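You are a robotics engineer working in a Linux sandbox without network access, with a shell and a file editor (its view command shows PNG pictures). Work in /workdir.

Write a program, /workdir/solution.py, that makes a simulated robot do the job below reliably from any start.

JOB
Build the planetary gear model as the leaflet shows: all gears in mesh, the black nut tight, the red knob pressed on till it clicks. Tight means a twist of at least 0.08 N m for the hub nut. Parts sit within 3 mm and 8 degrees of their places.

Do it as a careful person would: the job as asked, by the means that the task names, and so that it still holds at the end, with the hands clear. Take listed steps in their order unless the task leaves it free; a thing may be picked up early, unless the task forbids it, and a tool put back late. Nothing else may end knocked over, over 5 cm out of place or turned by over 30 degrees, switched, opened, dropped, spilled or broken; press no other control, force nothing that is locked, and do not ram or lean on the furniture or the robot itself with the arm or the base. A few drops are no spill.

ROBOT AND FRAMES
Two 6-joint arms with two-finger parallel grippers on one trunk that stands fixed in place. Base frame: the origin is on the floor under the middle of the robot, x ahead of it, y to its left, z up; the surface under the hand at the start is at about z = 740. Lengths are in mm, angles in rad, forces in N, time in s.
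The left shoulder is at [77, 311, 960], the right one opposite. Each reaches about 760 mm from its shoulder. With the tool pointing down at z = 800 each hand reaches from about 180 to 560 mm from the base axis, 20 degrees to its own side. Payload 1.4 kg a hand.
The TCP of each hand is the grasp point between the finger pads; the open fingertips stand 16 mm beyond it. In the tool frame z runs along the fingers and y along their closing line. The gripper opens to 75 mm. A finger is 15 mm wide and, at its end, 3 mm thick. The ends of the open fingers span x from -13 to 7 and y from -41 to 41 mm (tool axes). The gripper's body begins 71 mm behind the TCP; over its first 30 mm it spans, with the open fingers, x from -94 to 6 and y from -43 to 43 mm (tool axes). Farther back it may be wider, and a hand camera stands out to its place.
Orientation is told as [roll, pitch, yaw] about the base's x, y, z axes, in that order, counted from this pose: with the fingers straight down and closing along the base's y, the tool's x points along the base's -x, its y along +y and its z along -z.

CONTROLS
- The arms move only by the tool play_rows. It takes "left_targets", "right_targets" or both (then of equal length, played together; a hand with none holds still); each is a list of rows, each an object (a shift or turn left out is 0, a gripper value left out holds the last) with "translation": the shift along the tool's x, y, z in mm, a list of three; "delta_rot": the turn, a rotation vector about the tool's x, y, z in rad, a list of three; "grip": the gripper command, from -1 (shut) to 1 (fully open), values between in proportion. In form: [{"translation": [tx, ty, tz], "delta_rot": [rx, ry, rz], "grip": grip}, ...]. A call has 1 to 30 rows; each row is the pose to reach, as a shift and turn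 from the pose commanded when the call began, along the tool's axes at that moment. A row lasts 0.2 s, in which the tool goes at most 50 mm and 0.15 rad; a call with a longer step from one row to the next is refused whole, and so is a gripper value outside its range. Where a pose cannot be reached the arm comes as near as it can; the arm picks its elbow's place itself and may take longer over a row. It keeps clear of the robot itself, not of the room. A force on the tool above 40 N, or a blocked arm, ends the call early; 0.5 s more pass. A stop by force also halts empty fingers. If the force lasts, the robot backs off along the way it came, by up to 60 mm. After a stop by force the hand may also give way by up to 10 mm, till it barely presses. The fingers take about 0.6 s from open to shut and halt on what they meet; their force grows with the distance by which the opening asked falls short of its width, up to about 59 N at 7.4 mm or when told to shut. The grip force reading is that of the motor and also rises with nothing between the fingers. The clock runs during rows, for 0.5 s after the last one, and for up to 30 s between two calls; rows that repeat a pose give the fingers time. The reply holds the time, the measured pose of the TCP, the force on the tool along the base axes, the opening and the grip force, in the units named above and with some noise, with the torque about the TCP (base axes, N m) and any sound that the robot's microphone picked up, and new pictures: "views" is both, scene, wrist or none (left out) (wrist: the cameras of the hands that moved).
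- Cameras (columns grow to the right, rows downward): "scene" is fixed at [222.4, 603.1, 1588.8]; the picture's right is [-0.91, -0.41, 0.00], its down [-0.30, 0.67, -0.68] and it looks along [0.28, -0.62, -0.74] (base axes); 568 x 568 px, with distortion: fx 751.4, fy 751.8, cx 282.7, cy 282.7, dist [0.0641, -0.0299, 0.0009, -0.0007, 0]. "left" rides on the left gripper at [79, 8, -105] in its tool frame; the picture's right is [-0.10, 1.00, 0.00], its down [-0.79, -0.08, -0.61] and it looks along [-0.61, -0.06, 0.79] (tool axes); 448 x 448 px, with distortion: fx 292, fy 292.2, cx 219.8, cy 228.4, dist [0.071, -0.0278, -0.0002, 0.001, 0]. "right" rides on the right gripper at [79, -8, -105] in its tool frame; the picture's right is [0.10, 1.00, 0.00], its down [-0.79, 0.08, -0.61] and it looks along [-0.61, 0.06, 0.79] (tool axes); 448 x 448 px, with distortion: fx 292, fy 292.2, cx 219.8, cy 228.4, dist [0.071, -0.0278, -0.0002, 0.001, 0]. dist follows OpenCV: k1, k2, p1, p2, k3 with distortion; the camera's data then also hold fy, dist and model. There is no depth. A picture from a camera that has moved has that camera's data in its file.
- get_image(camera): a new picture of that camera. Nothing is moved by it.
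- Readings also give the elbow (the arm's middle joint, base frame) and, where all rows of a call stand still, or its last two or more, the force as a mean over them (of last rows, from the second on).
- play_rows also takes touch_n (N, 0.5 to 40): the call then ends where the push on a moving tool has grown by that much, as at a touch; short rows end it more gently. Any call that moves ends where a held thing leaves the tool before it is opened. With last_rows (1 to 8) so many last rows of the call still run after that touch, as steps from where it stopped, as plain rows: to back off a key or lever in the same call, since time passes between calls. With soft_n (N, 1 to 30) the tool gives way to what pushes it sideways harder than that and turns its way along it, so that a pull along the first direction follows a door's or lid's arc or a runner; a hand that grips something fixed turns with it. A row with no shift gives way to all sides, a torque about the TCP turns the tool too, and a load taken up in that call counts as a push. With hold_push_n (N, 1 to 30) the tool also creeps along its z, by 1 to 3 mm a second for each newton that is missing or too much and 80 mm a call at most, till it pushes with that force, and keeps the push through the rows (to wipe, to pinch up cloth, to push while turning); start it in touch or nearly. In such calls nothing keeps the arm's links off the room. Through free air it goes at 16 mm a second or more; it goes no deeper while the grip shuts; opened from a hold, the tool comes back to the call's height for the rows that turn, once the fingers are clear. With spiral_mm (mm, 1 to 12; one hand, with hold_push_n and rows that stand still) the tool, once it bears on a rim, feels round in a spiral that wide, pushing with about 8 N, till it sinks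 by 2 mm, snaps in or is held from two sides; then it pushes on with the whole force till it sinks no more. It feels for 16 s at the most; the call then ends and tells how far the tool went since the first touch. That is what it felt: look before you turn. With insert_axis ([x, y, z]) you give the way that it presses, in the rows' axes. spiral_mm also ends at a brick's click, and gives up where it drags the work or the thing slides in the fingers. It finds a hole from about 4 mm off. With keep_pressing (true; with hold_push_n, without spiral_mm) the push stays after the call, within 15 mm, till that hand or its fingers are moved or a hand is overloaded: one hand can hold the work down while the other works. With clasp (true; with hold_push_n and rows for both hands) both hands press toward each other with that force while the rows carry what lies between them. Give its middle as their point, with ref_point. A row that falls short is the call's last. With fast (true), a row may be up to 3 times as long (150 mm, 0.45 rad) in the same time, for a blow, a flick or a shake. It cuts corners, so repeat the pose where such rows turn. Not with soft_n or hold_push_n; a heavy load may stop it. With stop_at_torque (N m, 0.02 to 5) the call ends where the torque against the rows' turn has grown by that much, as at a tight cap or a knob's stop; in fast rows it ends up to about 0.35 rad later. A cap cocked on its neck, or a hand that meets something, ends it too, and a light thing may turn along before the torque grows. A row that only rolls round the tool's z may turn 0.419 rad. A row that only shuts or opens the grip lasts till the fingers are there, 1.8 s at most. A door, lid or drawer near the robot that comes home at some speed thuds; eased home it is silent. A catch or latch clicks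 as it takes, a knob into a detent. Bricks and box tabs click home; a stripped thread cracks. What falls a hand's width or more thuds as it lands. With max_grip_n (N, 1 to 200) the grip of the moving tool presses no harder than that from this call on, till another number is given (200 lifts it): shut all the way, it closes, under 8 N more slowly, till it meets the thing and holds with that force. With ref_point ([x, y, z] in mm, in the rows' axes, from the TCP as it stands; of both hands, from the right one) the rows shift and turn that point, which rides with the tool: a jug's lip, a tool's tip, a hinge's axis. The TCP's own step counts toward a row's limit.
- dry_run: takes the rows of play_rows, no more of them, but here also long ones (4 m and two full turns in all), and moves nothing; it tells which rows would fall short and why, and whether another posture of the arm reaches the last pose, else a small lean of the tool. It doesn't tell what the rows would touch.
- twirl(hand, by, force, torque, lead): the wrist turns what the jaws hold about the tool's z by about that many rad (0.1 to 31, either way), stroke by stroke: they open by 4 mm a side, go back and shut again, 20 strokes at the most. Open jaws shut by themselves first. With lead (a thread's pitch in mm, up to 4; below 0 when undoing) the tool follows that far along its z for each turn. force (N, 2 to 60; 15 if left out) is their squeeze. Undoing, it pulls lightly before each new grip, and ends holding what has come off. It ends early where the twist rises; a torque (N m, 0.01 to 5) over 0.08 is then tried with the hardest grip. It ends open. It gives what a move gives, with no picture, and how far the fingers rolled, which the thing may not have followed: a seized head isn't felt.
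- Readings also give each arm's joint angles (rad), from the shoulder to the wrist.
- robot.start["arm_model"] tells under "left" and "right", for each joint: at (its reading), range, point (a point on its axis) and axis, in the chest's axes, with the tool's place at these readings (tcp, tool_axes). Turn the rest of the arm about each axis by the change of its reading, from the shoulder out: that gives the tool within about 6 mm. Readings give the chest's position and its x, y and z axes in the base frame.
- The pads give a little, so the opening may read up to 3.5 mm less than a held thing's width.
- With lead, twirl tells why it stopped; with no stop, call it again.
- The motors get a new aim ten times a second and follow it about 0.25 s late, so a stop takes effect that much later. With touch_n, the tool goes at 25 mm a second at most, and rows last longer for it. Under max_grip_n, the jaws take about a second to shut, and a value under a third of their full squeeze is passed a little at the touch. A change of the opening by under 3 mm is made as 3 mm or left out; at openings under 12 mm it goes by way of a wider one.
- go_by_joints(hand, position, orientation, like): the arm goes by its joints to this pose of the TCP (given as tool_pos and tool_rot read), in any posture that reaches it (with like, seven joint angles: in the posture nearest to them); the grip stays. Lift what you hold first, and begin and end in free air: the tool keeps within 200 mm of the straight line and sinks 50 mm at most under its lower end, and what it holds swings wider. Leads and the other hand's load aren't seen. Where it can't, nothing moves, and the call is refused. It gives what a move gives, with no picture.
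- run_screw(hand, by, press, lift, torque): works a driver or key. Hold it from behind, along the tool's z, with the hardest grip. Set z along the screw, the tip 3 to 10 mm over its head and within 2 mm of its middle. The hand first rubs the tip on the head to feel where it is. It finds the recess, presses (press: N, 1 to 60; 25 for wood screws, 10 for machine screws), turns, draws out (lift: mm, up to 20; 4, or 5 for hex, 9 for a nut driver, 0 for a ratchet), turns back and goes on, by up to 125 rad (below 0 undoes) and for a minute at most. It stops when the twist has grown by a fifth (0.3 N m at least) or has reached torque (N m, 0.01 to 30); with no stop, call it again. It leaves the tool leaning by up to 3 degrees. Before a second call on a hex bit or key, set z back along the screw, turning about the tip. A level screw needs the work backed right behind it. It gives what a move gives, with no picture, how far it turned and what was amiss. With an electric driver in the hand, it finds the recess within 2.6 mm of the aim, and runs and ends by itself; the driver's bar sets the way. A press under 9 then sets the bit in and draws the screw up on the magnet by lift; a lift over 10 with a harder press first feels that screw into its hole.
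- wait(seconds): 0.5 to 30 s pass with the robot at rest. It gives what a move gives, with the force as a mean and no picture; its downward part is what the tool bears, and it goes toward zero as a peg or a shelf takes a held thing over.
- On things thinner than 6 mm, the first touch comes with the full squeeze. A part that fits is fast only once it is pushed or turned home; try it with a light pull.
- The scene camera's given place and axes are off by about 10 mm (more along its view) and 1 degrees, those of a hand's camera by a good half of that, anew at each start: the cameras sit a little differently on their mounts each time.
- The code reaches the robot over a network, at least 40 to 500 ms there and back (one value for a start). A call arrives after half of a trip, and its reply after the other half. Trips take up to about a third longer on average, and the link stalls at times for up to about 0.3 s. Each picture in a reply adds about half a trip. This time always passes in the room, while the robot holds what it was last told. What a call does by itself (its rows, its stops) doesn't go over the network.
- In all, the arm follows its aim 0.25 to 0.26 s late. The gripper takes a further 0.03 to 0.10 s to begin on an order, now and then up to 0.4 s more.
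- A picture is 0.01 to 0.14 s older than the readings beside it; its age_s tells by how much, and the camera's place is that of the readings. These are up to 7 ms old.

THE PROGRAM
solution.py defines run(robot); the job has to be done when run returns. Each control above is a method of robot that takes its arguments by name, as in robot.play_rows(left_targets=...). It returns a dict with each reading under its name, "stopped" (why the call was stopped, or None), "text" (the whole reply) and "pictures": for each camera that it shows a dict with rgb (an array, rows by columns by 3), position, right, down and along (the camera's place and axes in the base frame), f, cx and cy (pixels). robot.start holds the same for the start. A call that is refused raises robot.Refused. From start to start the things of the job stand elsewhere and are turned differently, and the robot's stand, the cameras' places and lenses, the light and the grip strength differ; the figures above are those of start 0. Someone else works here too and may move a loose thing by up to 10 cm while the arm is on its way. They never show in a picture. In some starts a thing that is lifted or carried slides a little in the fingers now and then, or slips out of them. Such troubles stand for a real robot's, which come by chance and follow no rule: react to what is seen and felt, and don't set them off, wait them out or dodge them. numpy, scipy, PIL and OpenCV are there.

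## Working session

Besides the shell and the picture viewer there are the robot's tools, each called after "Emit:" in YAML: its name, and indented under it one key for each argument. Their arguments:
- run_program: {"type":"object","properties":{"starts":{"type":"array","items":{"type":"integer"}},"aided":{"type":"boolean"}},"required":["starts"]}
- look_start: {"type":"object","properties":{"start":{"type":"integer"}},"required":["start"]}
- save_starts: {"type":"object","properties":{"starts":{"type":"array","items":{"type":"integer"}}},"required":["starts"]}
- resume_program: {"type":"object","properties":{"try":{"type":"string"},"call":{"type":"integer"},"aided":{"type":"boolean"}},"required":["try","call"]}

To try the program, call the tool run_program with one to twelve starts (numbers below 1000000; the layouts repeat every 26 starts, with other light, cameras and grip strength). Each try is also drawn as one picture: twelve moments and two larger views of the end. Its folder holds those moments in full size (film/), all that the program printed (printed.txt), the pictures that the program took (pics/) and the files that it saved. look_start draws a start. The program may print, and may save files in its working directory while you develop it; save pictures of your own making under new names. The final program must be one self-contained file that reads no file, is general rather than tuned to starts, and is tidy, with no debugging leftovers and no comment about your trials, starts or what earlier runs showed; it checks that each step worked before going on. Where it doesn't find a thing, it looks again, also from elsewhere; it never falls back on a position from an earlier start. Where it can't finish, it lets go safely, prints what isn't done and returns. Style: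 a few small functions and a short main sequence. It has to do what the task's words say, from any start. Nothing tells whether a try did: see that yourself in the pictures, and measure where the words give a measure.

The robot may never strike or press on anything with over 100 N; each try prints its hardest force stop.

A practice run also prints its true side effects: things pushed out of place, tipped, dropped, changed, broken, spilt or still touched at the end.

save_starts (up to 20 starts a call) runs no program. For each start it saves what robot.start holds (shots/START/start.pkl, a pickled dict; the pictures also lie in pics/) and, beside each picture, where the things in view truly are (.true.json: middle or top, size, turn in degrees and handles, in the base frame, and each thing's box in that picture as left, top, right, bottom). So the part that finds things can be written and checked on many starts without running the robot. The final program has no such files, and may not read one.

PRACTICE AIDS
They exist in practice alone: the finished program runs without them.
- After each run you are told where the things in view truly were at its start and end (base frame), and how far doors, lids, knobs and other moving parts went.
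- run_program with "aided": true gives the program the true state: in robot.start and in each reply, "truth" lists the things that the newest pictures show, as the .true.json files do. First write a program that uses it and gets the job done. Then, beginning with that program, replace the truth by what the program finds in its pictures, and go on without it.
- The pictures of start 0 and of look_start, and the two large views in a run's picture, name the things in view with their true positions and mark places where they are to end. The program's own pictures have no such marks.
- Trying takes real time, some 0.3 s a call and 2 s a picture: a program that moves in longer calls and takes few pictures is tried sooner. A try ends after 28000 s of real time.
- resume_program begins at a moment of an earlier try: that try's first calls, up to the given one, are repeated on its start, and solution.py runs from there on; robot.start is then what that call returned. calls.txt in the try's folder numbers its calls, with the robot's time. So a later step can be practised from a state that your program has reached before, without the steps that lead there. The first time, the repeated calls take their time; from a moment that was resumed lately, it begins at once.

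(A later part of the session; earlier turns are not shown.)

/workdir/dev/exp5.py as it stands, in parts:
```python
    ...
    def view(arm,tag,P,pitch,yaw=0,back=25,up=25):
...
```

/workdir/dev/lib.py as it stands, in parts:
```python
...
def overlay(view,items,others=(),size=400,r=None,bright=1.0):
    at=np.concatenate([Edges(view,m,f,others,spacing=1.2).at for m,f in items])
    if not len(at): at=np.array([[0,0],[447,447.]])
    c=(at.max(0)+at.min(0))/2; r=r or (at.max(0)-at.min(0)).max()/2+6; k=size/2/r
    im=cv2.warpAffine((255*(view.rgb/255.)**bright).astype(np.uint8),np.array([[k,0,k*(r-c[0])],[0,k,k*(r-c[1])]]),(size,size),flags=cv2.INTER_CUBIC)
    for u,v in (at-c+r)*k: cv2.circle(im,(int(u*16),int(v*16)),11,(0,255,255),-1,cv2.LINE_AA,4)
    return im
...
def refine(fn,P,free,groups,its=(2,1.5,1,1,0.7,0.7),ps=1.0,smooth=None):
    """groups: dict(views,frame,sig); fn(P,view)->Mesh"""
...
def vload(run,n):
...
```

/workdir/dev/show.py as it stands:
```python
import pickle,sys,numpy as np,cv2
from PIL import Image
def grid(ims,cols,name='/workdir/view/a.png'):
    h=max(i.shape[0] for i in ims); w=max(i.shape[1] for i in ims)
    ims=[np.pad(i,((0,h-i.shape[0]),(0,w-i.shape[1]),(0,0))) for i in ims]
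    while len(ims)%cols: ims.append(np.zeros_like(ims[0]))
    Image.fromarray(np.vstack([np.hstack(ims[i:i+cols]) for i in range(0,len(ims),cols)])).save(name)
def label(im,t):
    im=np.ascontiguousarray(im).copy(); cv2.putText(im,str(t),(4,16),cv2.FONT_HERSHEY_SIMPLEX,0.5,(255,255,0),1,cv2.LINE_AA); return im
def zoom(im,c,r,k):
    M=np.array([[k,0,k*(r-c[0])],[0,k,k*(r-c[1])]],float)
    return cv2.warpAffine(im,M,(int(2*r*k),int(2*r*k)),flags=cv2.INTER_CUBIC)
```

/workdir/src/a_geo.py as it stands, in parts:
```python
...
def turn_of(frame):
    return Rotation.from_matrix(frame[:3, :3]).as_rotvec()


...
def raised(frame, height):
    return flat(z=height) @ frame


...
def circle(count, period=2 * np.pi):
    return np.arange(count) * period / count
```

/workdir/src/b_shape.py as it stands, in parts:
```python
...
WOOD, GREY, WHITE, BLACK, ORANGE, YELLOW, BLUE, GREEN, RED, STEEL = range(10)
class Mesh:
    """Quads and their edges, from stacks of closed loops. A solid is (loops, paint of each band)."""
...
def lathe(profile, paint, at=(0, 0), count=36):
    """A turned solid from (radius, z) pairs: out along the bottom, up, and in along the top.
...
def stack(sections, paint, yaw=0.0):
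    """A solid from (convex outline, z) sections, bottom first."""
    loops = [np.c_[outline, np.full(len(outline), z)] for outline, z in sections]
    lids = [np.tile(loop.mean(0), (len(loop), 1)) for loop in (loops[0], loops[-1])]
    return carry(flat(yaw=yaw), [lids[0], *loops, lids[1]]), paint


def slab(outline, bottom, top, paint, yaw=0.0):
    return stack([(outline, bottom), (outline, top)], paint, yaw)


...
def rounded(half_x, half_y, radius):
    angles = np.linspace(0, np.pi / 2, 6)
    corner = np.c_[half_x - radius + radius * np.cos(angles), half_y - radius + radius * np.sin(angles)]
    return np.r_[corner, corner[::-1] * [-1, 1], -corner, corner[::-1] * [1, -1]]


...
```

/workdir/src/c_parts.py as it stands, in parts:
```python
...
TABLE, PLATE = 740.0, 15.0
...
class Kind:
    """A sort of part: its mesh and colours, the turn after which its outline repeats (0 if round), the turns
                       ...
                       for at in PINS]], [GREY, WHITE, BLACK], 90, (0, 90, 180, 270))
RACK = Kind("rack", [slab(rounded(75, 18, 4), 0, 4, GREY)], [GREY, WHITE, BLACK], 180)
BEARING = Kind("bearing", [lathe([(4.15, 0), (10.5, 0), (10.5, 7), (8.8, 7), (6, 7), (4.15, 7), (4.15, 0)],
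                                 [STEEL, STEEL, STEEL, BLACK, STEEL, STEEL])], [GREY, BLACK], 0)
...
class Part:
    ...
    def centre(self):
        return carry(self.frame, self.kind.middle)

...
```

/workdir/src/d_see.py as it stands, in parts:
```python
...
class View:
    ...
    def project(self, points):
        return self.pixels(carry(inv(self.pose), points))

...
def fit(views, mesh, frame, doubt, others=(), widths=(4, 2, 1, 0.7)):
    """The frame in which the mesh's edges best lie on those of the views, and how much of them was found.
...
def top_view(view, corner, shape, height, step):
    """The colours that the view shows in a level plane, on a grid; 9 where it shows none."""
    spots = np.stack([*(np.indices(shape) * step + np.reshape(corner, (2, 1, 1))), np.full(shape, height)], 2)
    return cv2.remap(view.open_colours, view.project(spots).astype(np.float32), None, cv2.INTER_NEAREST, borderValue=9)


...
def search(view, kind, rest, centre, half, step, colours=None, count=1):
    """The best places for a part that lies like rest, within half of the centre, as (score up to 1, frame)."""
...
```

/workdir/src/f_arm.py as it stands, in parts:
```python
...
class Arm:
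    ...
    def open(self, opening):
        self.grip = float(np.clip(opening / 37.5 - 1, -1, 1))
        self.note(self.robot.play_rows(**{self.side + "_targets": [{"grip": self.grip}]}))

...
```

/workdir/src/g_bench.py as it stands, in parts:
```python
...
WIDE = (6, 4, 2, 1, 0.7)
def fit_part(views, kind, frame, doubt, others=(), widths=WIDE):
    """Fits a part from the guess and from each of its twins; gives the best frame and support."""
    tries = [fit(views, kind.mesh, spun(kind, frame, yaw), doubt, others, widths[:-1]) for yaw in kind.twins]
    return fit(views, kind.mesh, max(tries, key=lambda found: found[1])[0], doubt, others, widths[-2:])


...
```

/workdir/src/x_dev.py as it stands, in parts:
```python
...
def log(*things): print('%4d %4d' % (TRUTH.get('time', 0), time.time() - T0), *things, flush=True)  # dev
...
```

View /workdir/view/a.png

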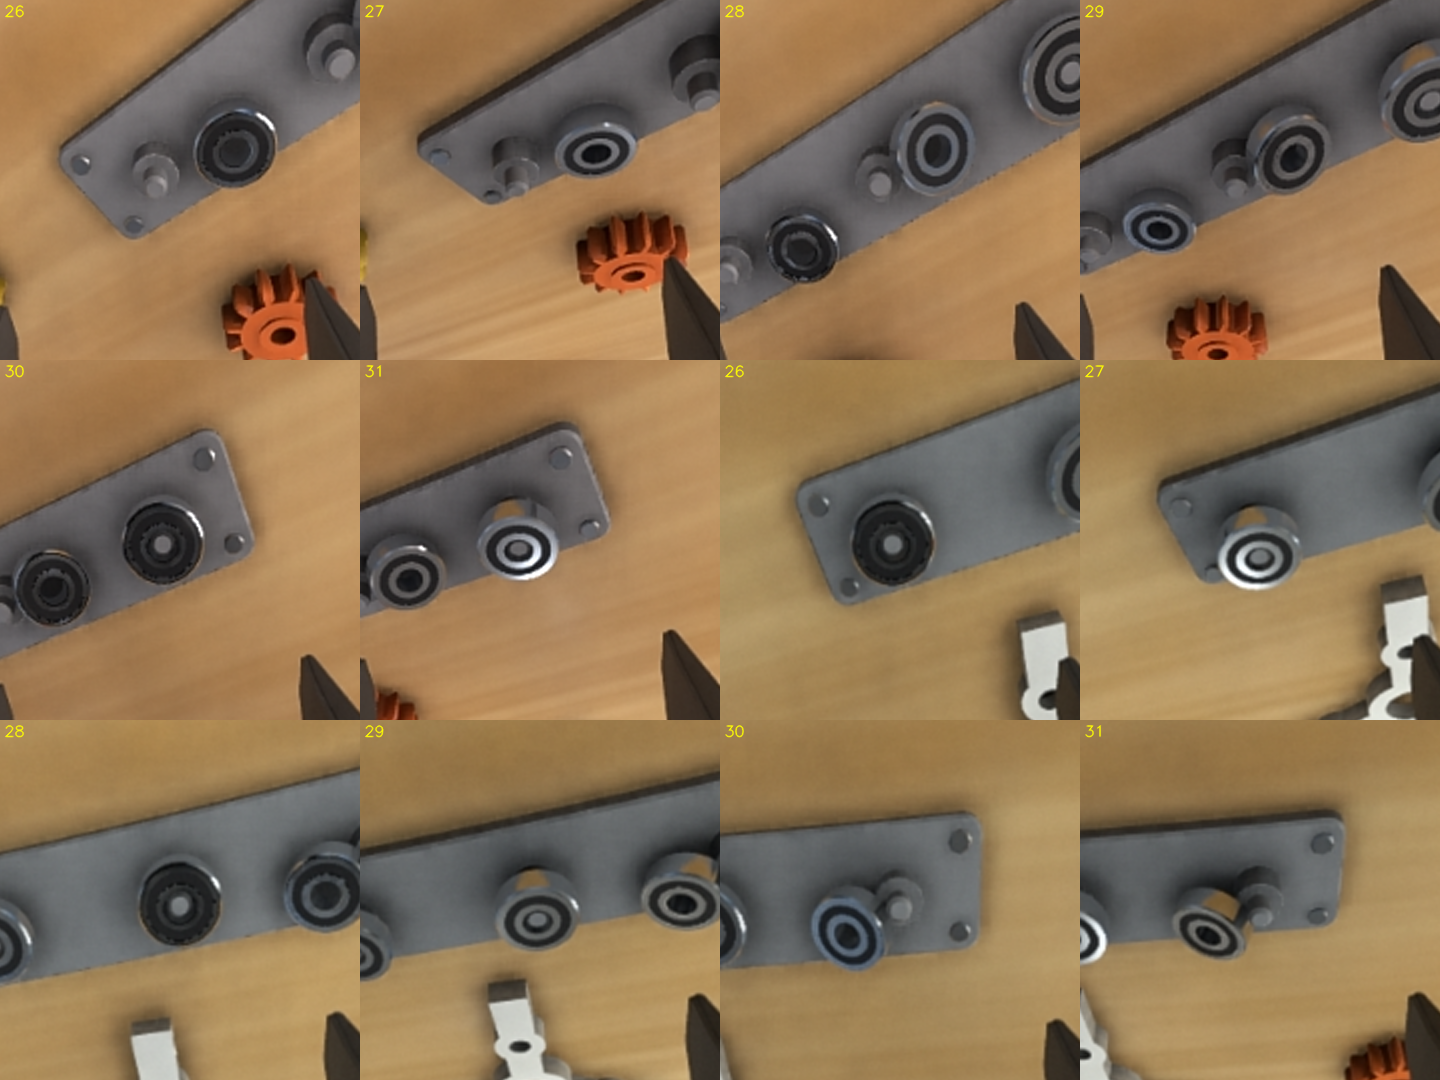

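```bash
cd /workdir; cat > dev/mr.py <<'E'
import sys; sys.path.insert(0,'dev')
from lib import *
def rack(P,v=None):
    return Mesh(slab(rounded(P['L'],P['W'],4),0,P['H'],GREY),*[lathe([(0,P['H']),(P['r1'],P['H']),(P['r1'],P['h1']),(P['r2'],P['h1']),(P['r2'],P['h2']),(0,P['h2'])],GREY,(x*P['S'],0),18) for x in (-1,0,1)])
P=dict(L=70,W=18,H=5,r1=6,h1=12,r2=3,h2=19,S=52)
groups=[]
for run in '013_start2','013_start3':
    vs=[vload(run,n) for n in range(26,32)]
    f=[p for p in vs[0].parts if p.kind is RACK][0].frame
    f,s=fit(vs,rack(P),f,[5,5,3,.01,.01,.1],widths=(8,)+WIDE); print(f[:3,3],np.degrees(turn_of(f)),s)
    groups.append(dict(views=vs,frame=f,sig=np.array([3,3,2,.01,.01,.1])))
P=refine(rack,P,list(P),groups,its=(4,3,2,1.5,1,1,.7),ps=2)
for g in groups: print(g['frame'][:3,3])
grid([overlay(v,[(rack(P),g['frame'])],size=480) for g in groups for v in g['views'][1:4]],3)
E
python dev/mr.py
```

```text
[464.1  110.83 735.02] [ 0.83  1.88 88.73] 0.4422370424565686
[462.41 248.05 740.46] [ 1.96  2.2  88.93] 0.45941172769088984
L=75.02 W=18.00 H=0.07 r1=6.40 h1=7.41 r2=2.65 h2=13.21 S=52.23 w 0.55 rms 0.50
[464.2  107.21 739.13]
[462.88 248.64 744.12]
```

View /workdir/view/a.png

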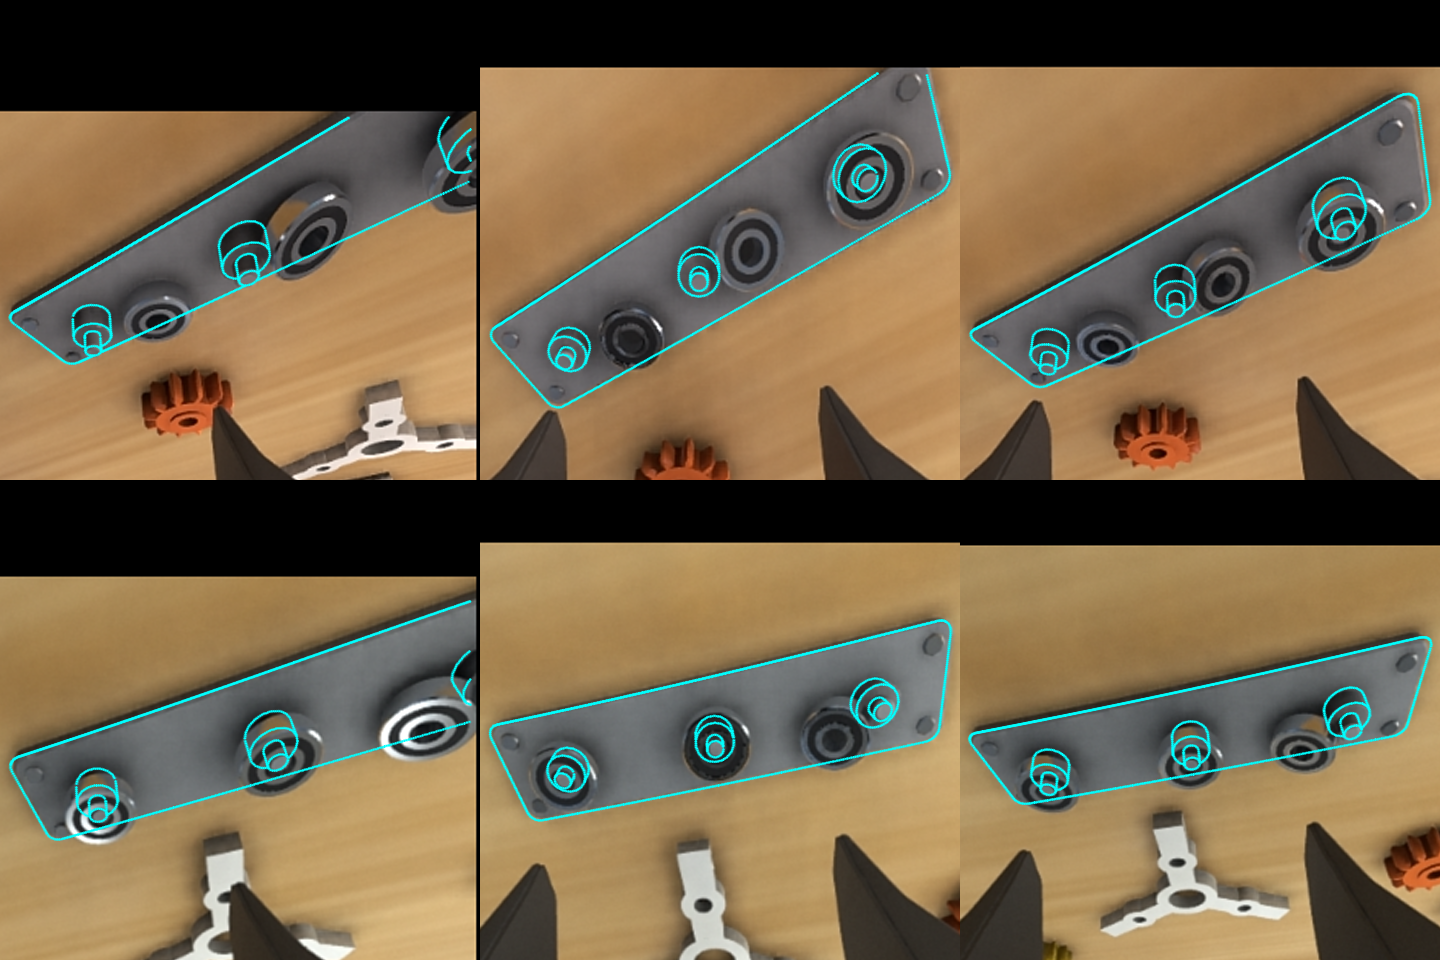

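```bash
cd /workdir; python - <<'E'
import re
s=open('src/c_parts.py').read()
s=s.replace('''RACK = Kind("rack", [slab(rounded(75, 18, 4), 0, 4, GREY)], [GREY, WHITE, BLACK], 180)''','''RACK = Kind("rack", [slab(rounded(75, 18, 4), 1.5, 5, GREY),
                     *[lathe([(0, 5), (6.4, 5), (6.4, 12), (2.7, 12), (2.7, 18), (0, 18)], GREY, at, 18) for at in POSTS]],
            [GREY, WHITE, BLACK], 180)''')
s=s.replace('''TOOTH = ''','''POSTS = [(-52, 0), (0, 0), (52, 0)]
TOOTH = ''')
open('src/c_parts.py','w').write(s)
E
cat > dev/tb.py <<'E'
import sys; sys.path.insert(0,'dev')
from lib import *
def rings(view,centre,half,count):
    corner=centre[:2]-half; n=int(2*half)
    spots=np.stack([*(np.indices((n,n))+np.reshape(corner,(2,1,1))),np.full((n,n),centre[2])],2)
    light=cv2.remap(np.log(view.light.mean(2)+0.003),view.project(spots).astype(np.float32),None,cv2.INTER_LINEAR,borderMode=cv2.BORDER_REPLICATE)
    def band(r): return np.array([ndimage.shift(light,r*np.array([np.cos(a),np.sin(a)]),order=1,mode='nearest') for a in circle(16)])
    sc=np.percentile(np.maximum(band(10),band(13))-band(7.4),20,axis=0)
    out=[]
    for _ in range(count):
        c=np.unravel_index(sc.argmax(),sc.shape); out.append((sc[c],spots[c])); cv2.circle(sc,(int(c[1]),int(c[0])),15,-9,-1)
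    return out
for run in '013_start2','013_start3':
    vs=[vload(run,n) for n in range(26,32)]
    f0=[p for p in vs[0].parts if p.kind is RACK][0].frame
    print([t['centre'] for t in vs[0].d['truth'] if 'bear' in t['name']])
    for v in vs:
        t=time.time()
        f,s=fit_part([v],RACK,f0,[5,5,3,.01,.01,.1]); 
        print(v.number,f[:3,3],np.degrees(turn_of(f)),'%.2f'%s)
        print('   ',[('%.2f'%s,g[:2,3].round()) for s,g in search(v,BEARING,raised(f,9),f[:3,3],100,1.0,[BLACK],5)])
        print('   ',[('%.2f'%s,g[:2].round()) for s,g in rings(v,f[:3,3]+[0,0,16],90,5)],time.time()-t)
E
python dev/tb.py
```

```text
[[460.0, 162.0, 755.0], [460.0, 126.0, 752.0], [467.0, 79.0, 748.0]]
26 [463.85 106.87 735.05] [ 0.79  0.09 89.33] 0.60
    [('0.41', array([468.,  76.])), ('0.25', array([464., 120.])), ('0.18', array([550.,  69.])), ('0.17', array([454.,  48.])), ('0.16', array([530.,  69.]))]
    [('1.73', array([468.,  77.])), ('1.05', array([513.,  60.])), ('0.67', array([465., 124.])), ('0.49', array([460., 107.])), ('0.42', array([383.,  42.]))] 0.09785842895507812
27 [461.44 107.93 736.88] [ 1.42 -0.48 90.6 ] 0.59
    [('0.29', array([460., 120.])), ('0.27', array([462.,  79.])), ('0.23', array([448.,  54.])), ('0.20', array([450., 105.])), ('0.16', array([510.,  62.]))]
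    [('1.52', array([463.,  79.])), ('0.98', array([509.,  75.])), ('0.88', array([468., 158.])), ('0.68', array([498.,  64.])), ('0.61', array([451., 110.]))] 0.1005563735961914
28 [464.13 107.74 734.9 ] [ 0.46 -0.39 88.92] 0.58
    [('0.43', array([468.,  79.])), ('0.30', array([468., 159.])), ('0.26', array([468., 121.])), ('0.23', array([547., 124.])), ('0.23', array([490.,  24.]))]
    [('1.88', array([466., 160.])), ('1.68', array([465., 125.])), ('1.58', array([469.,  78.])), ('0.84', array([515.,  62.])), ('0.43', array([393.,  41.]))] 0.09816980361938477
29 [464.42 106.24 733.91] [ 0.59 -0.77 89.57] 0.62
    [('0.34', array([464., 118.])), ('0.31', array([467.,  78.])), ('0.27', array([467., 156.])), ('0.25', array([550., 127.])), ('0.23', array([492.,  22.]))]
    [('2.00', array([468.,  78.])), ('1.86', array([468., 158.])), ('1.47', array([465., 123.])), ('0.85', array([508.,  65.])), ('0.62', array([389.,  41.]))] 0.10293197631835938
30 [463.94 108.54 733.52] [ 1.08 -0.39 89.09] 0.58
    [('0.54', array([467., 158.])), ('0.51', array([467., 122.])), ('0.31', array([470.,  75.])), ('0.24', array([499.,  79.])), ('0.22', array([549., 187.]))]
    [('1.94', array([467., 159.])), ('1.68', array([470.,  80.])), ('1.33', array([465., 127.])), ('0.34', array([459.,  65.])), ('0.27', array([528.,  81.]))] 0.08920836448669434
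31 [464.54 106.55 732.77] [ 1.17 -0.96 89.99] 0.61
    [('0.32', array([466., 118.])), ('0.27', array([468.,  80.])), ('0.22', array([509.,  73.])), ('0.21', array([467., 156.])), ('0.20', array([550., 185.]))]
    [('2.10', array([469., 158.])), ('1.82', array([469.,  80.])), ('1.37', array([466., 124.])), ('0.48', array([522.,  81.])), ('0.40', array([460.,  65.]))] 0.09088540077209473
[[466.0, 299.0, 752.0], [460.0, 260.0, 755.0], [460.0, 208.0, 755.0]]
26 [462.4  247.97 740.38] [ 0.13  0.49 88.77] 0.52
    [('0.56', array([463., 196.])), ('0.37', array([467., 285.])), ('0.27', array([465., 247.])), ('0.24', array([523., 231.])), ('0.15', array([541., 240.]))]
    [('1.92', array([463., 195.])), ('1.86', array([463., 248.])), ('1.41', array([469., 285.])), ('0.26', array([539., 213.])), ('0.22', array([447., 196.]))] 0.09654688835144043
27 [462.76 249.45 739.57] [-0.11  0.29 88.97] 0.57
    [('0.28', array([464., 248.])), ('0.24', array([468., 286.])), ('0.22', array([532., 231.])), ('0.21', array([466., 193.])), ('0.18', array([550., 239.]))]
    [('2.14', array([466., 196.])), ('1.99', array([466., 249.])), ('0.55', array([457., 279.])), ('0.49', array([458., 298.])), ('0.44', array([491., 228.]))] 0.09576797485351562
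28 [462.45 249.63 739.37] [-0.33  0.83 88.9 ] 0.55
    [('0.58', array([465., 249.])), ('0.38', array([468., 289.])), ('0.32', array([464., 193.])), ('0.24', array([505., 166.])), ('0.23', array([527., 293.]))]
    [('1.97', array([464., 249.])), ('1.75', array([462., 196.])), ('1.61', array([469., 287.])), ('0.49', array([541., 337.])), ('0.20', array([456., 296.]))] 0.09154915809631348
29 [463.39 248.   738.79] [ 0.01 -0.43 89.13] 0.57
    [('0.33', array([467., 288.])), ('0.29', array([472., 191.])), ('0.27', array([464., 247.])), ('0.24', array([539., 297.])), ('0.21', array([519., 230.]))]
    [('1.93', array([465., 194.])), ('1.92', array([466., 248.])), ('0.68', array([471., 285.])), ('0.54', array([455., 296.])), ('0.44', array([535., 333.]))] 0.0936746597290039
30 [462.95 248.57 738.97] [ 0.49 -0.2  89.04] 0.54
    [('0.30', array([466., 247.])), ('0.29', array([465., 194.])), ('0.28', array([469., 288.])), ('0.19', array([514., 229.])), ('0.14', array([515., 349.]))]
    [('1.85', array([463., 195.])), ('1.76', array([464., 248.])), ('0.71', array([463., 289.])), ('0.40', array([543., 338.])), ('0.30', array([444., 165.]))] 0.0887904167175293
31 [462.56 248.61 739.2 ] [ 0.04  0.19 88.93] 0.55
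    [('0.30', array([467., 288.])), ('0.29', array([472., 192.])), ('0.21', array([464., 249.])), ('0.18', array([451., 300.])), ('0.18', array([505., 236.]))]
    [('2.03', array([465., 194.])), ('1.90', array([466., 248.])), ('0.76', array([458., 290.])), ('0.40', array([552., 256.])), ('0.37', array([489., 239.]))] 0.08862113952636719
```

```bash
cd /workdir; python - <<'E'
import sys; sys.path.insert(0,'dev')
from lib import *
ims=[]
for run in '013_start2','013_start3':
    vs=[vload(run,n) for n in range(12)]
    m=np.array([top_view(v,(0,-800),(250,400),TABLE,4) for v in vs])
    wood=(m==WOOD).sum(0); seen=(m!=9).sum(0)
    im=np.zeros((250,400,3),np.uint8); im[...,0]=255*wood/np.maximum(seen,1); im[...,1]=im[...,0]; im[...,2]=(seen==0)*255
    im=cv2.resize(im[::-1,::-1],None,fx=1.8,fy=1.8,interpolation=cv2.INTER_NEAREST)
    for x in range(0,1000,100): cv2.line(im,(0,int((1000-x)*.45)),(720,int((1000-x)*.45)),(255,0,0),1)
    for y in range(-800,800,100): cv2.line(im,(int((800-y)*.45),0),(int((800-y)*.45),450),(255,0,0),1)
    ims.append(im)
ims+= [cv2.resize(np.array(Image.open(f'shots/{n}/pics/000_scene.png').convert('RGB')),(450,450)) for n in (2,12)] if os.path.exists('shots/2/pics/000_scene.png') else []
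grid(ims,2)
E
ls shots/2 shots/2/pics | head -20
```

```text
shots/2:
pics
start.pkl

shots/2/pics:
000_left.json
000_left.png
000_left.true.json
000_right.json
000_right.png
000_right.true.json
000_scene.json
000_scene.png
000_scene.true.json
```

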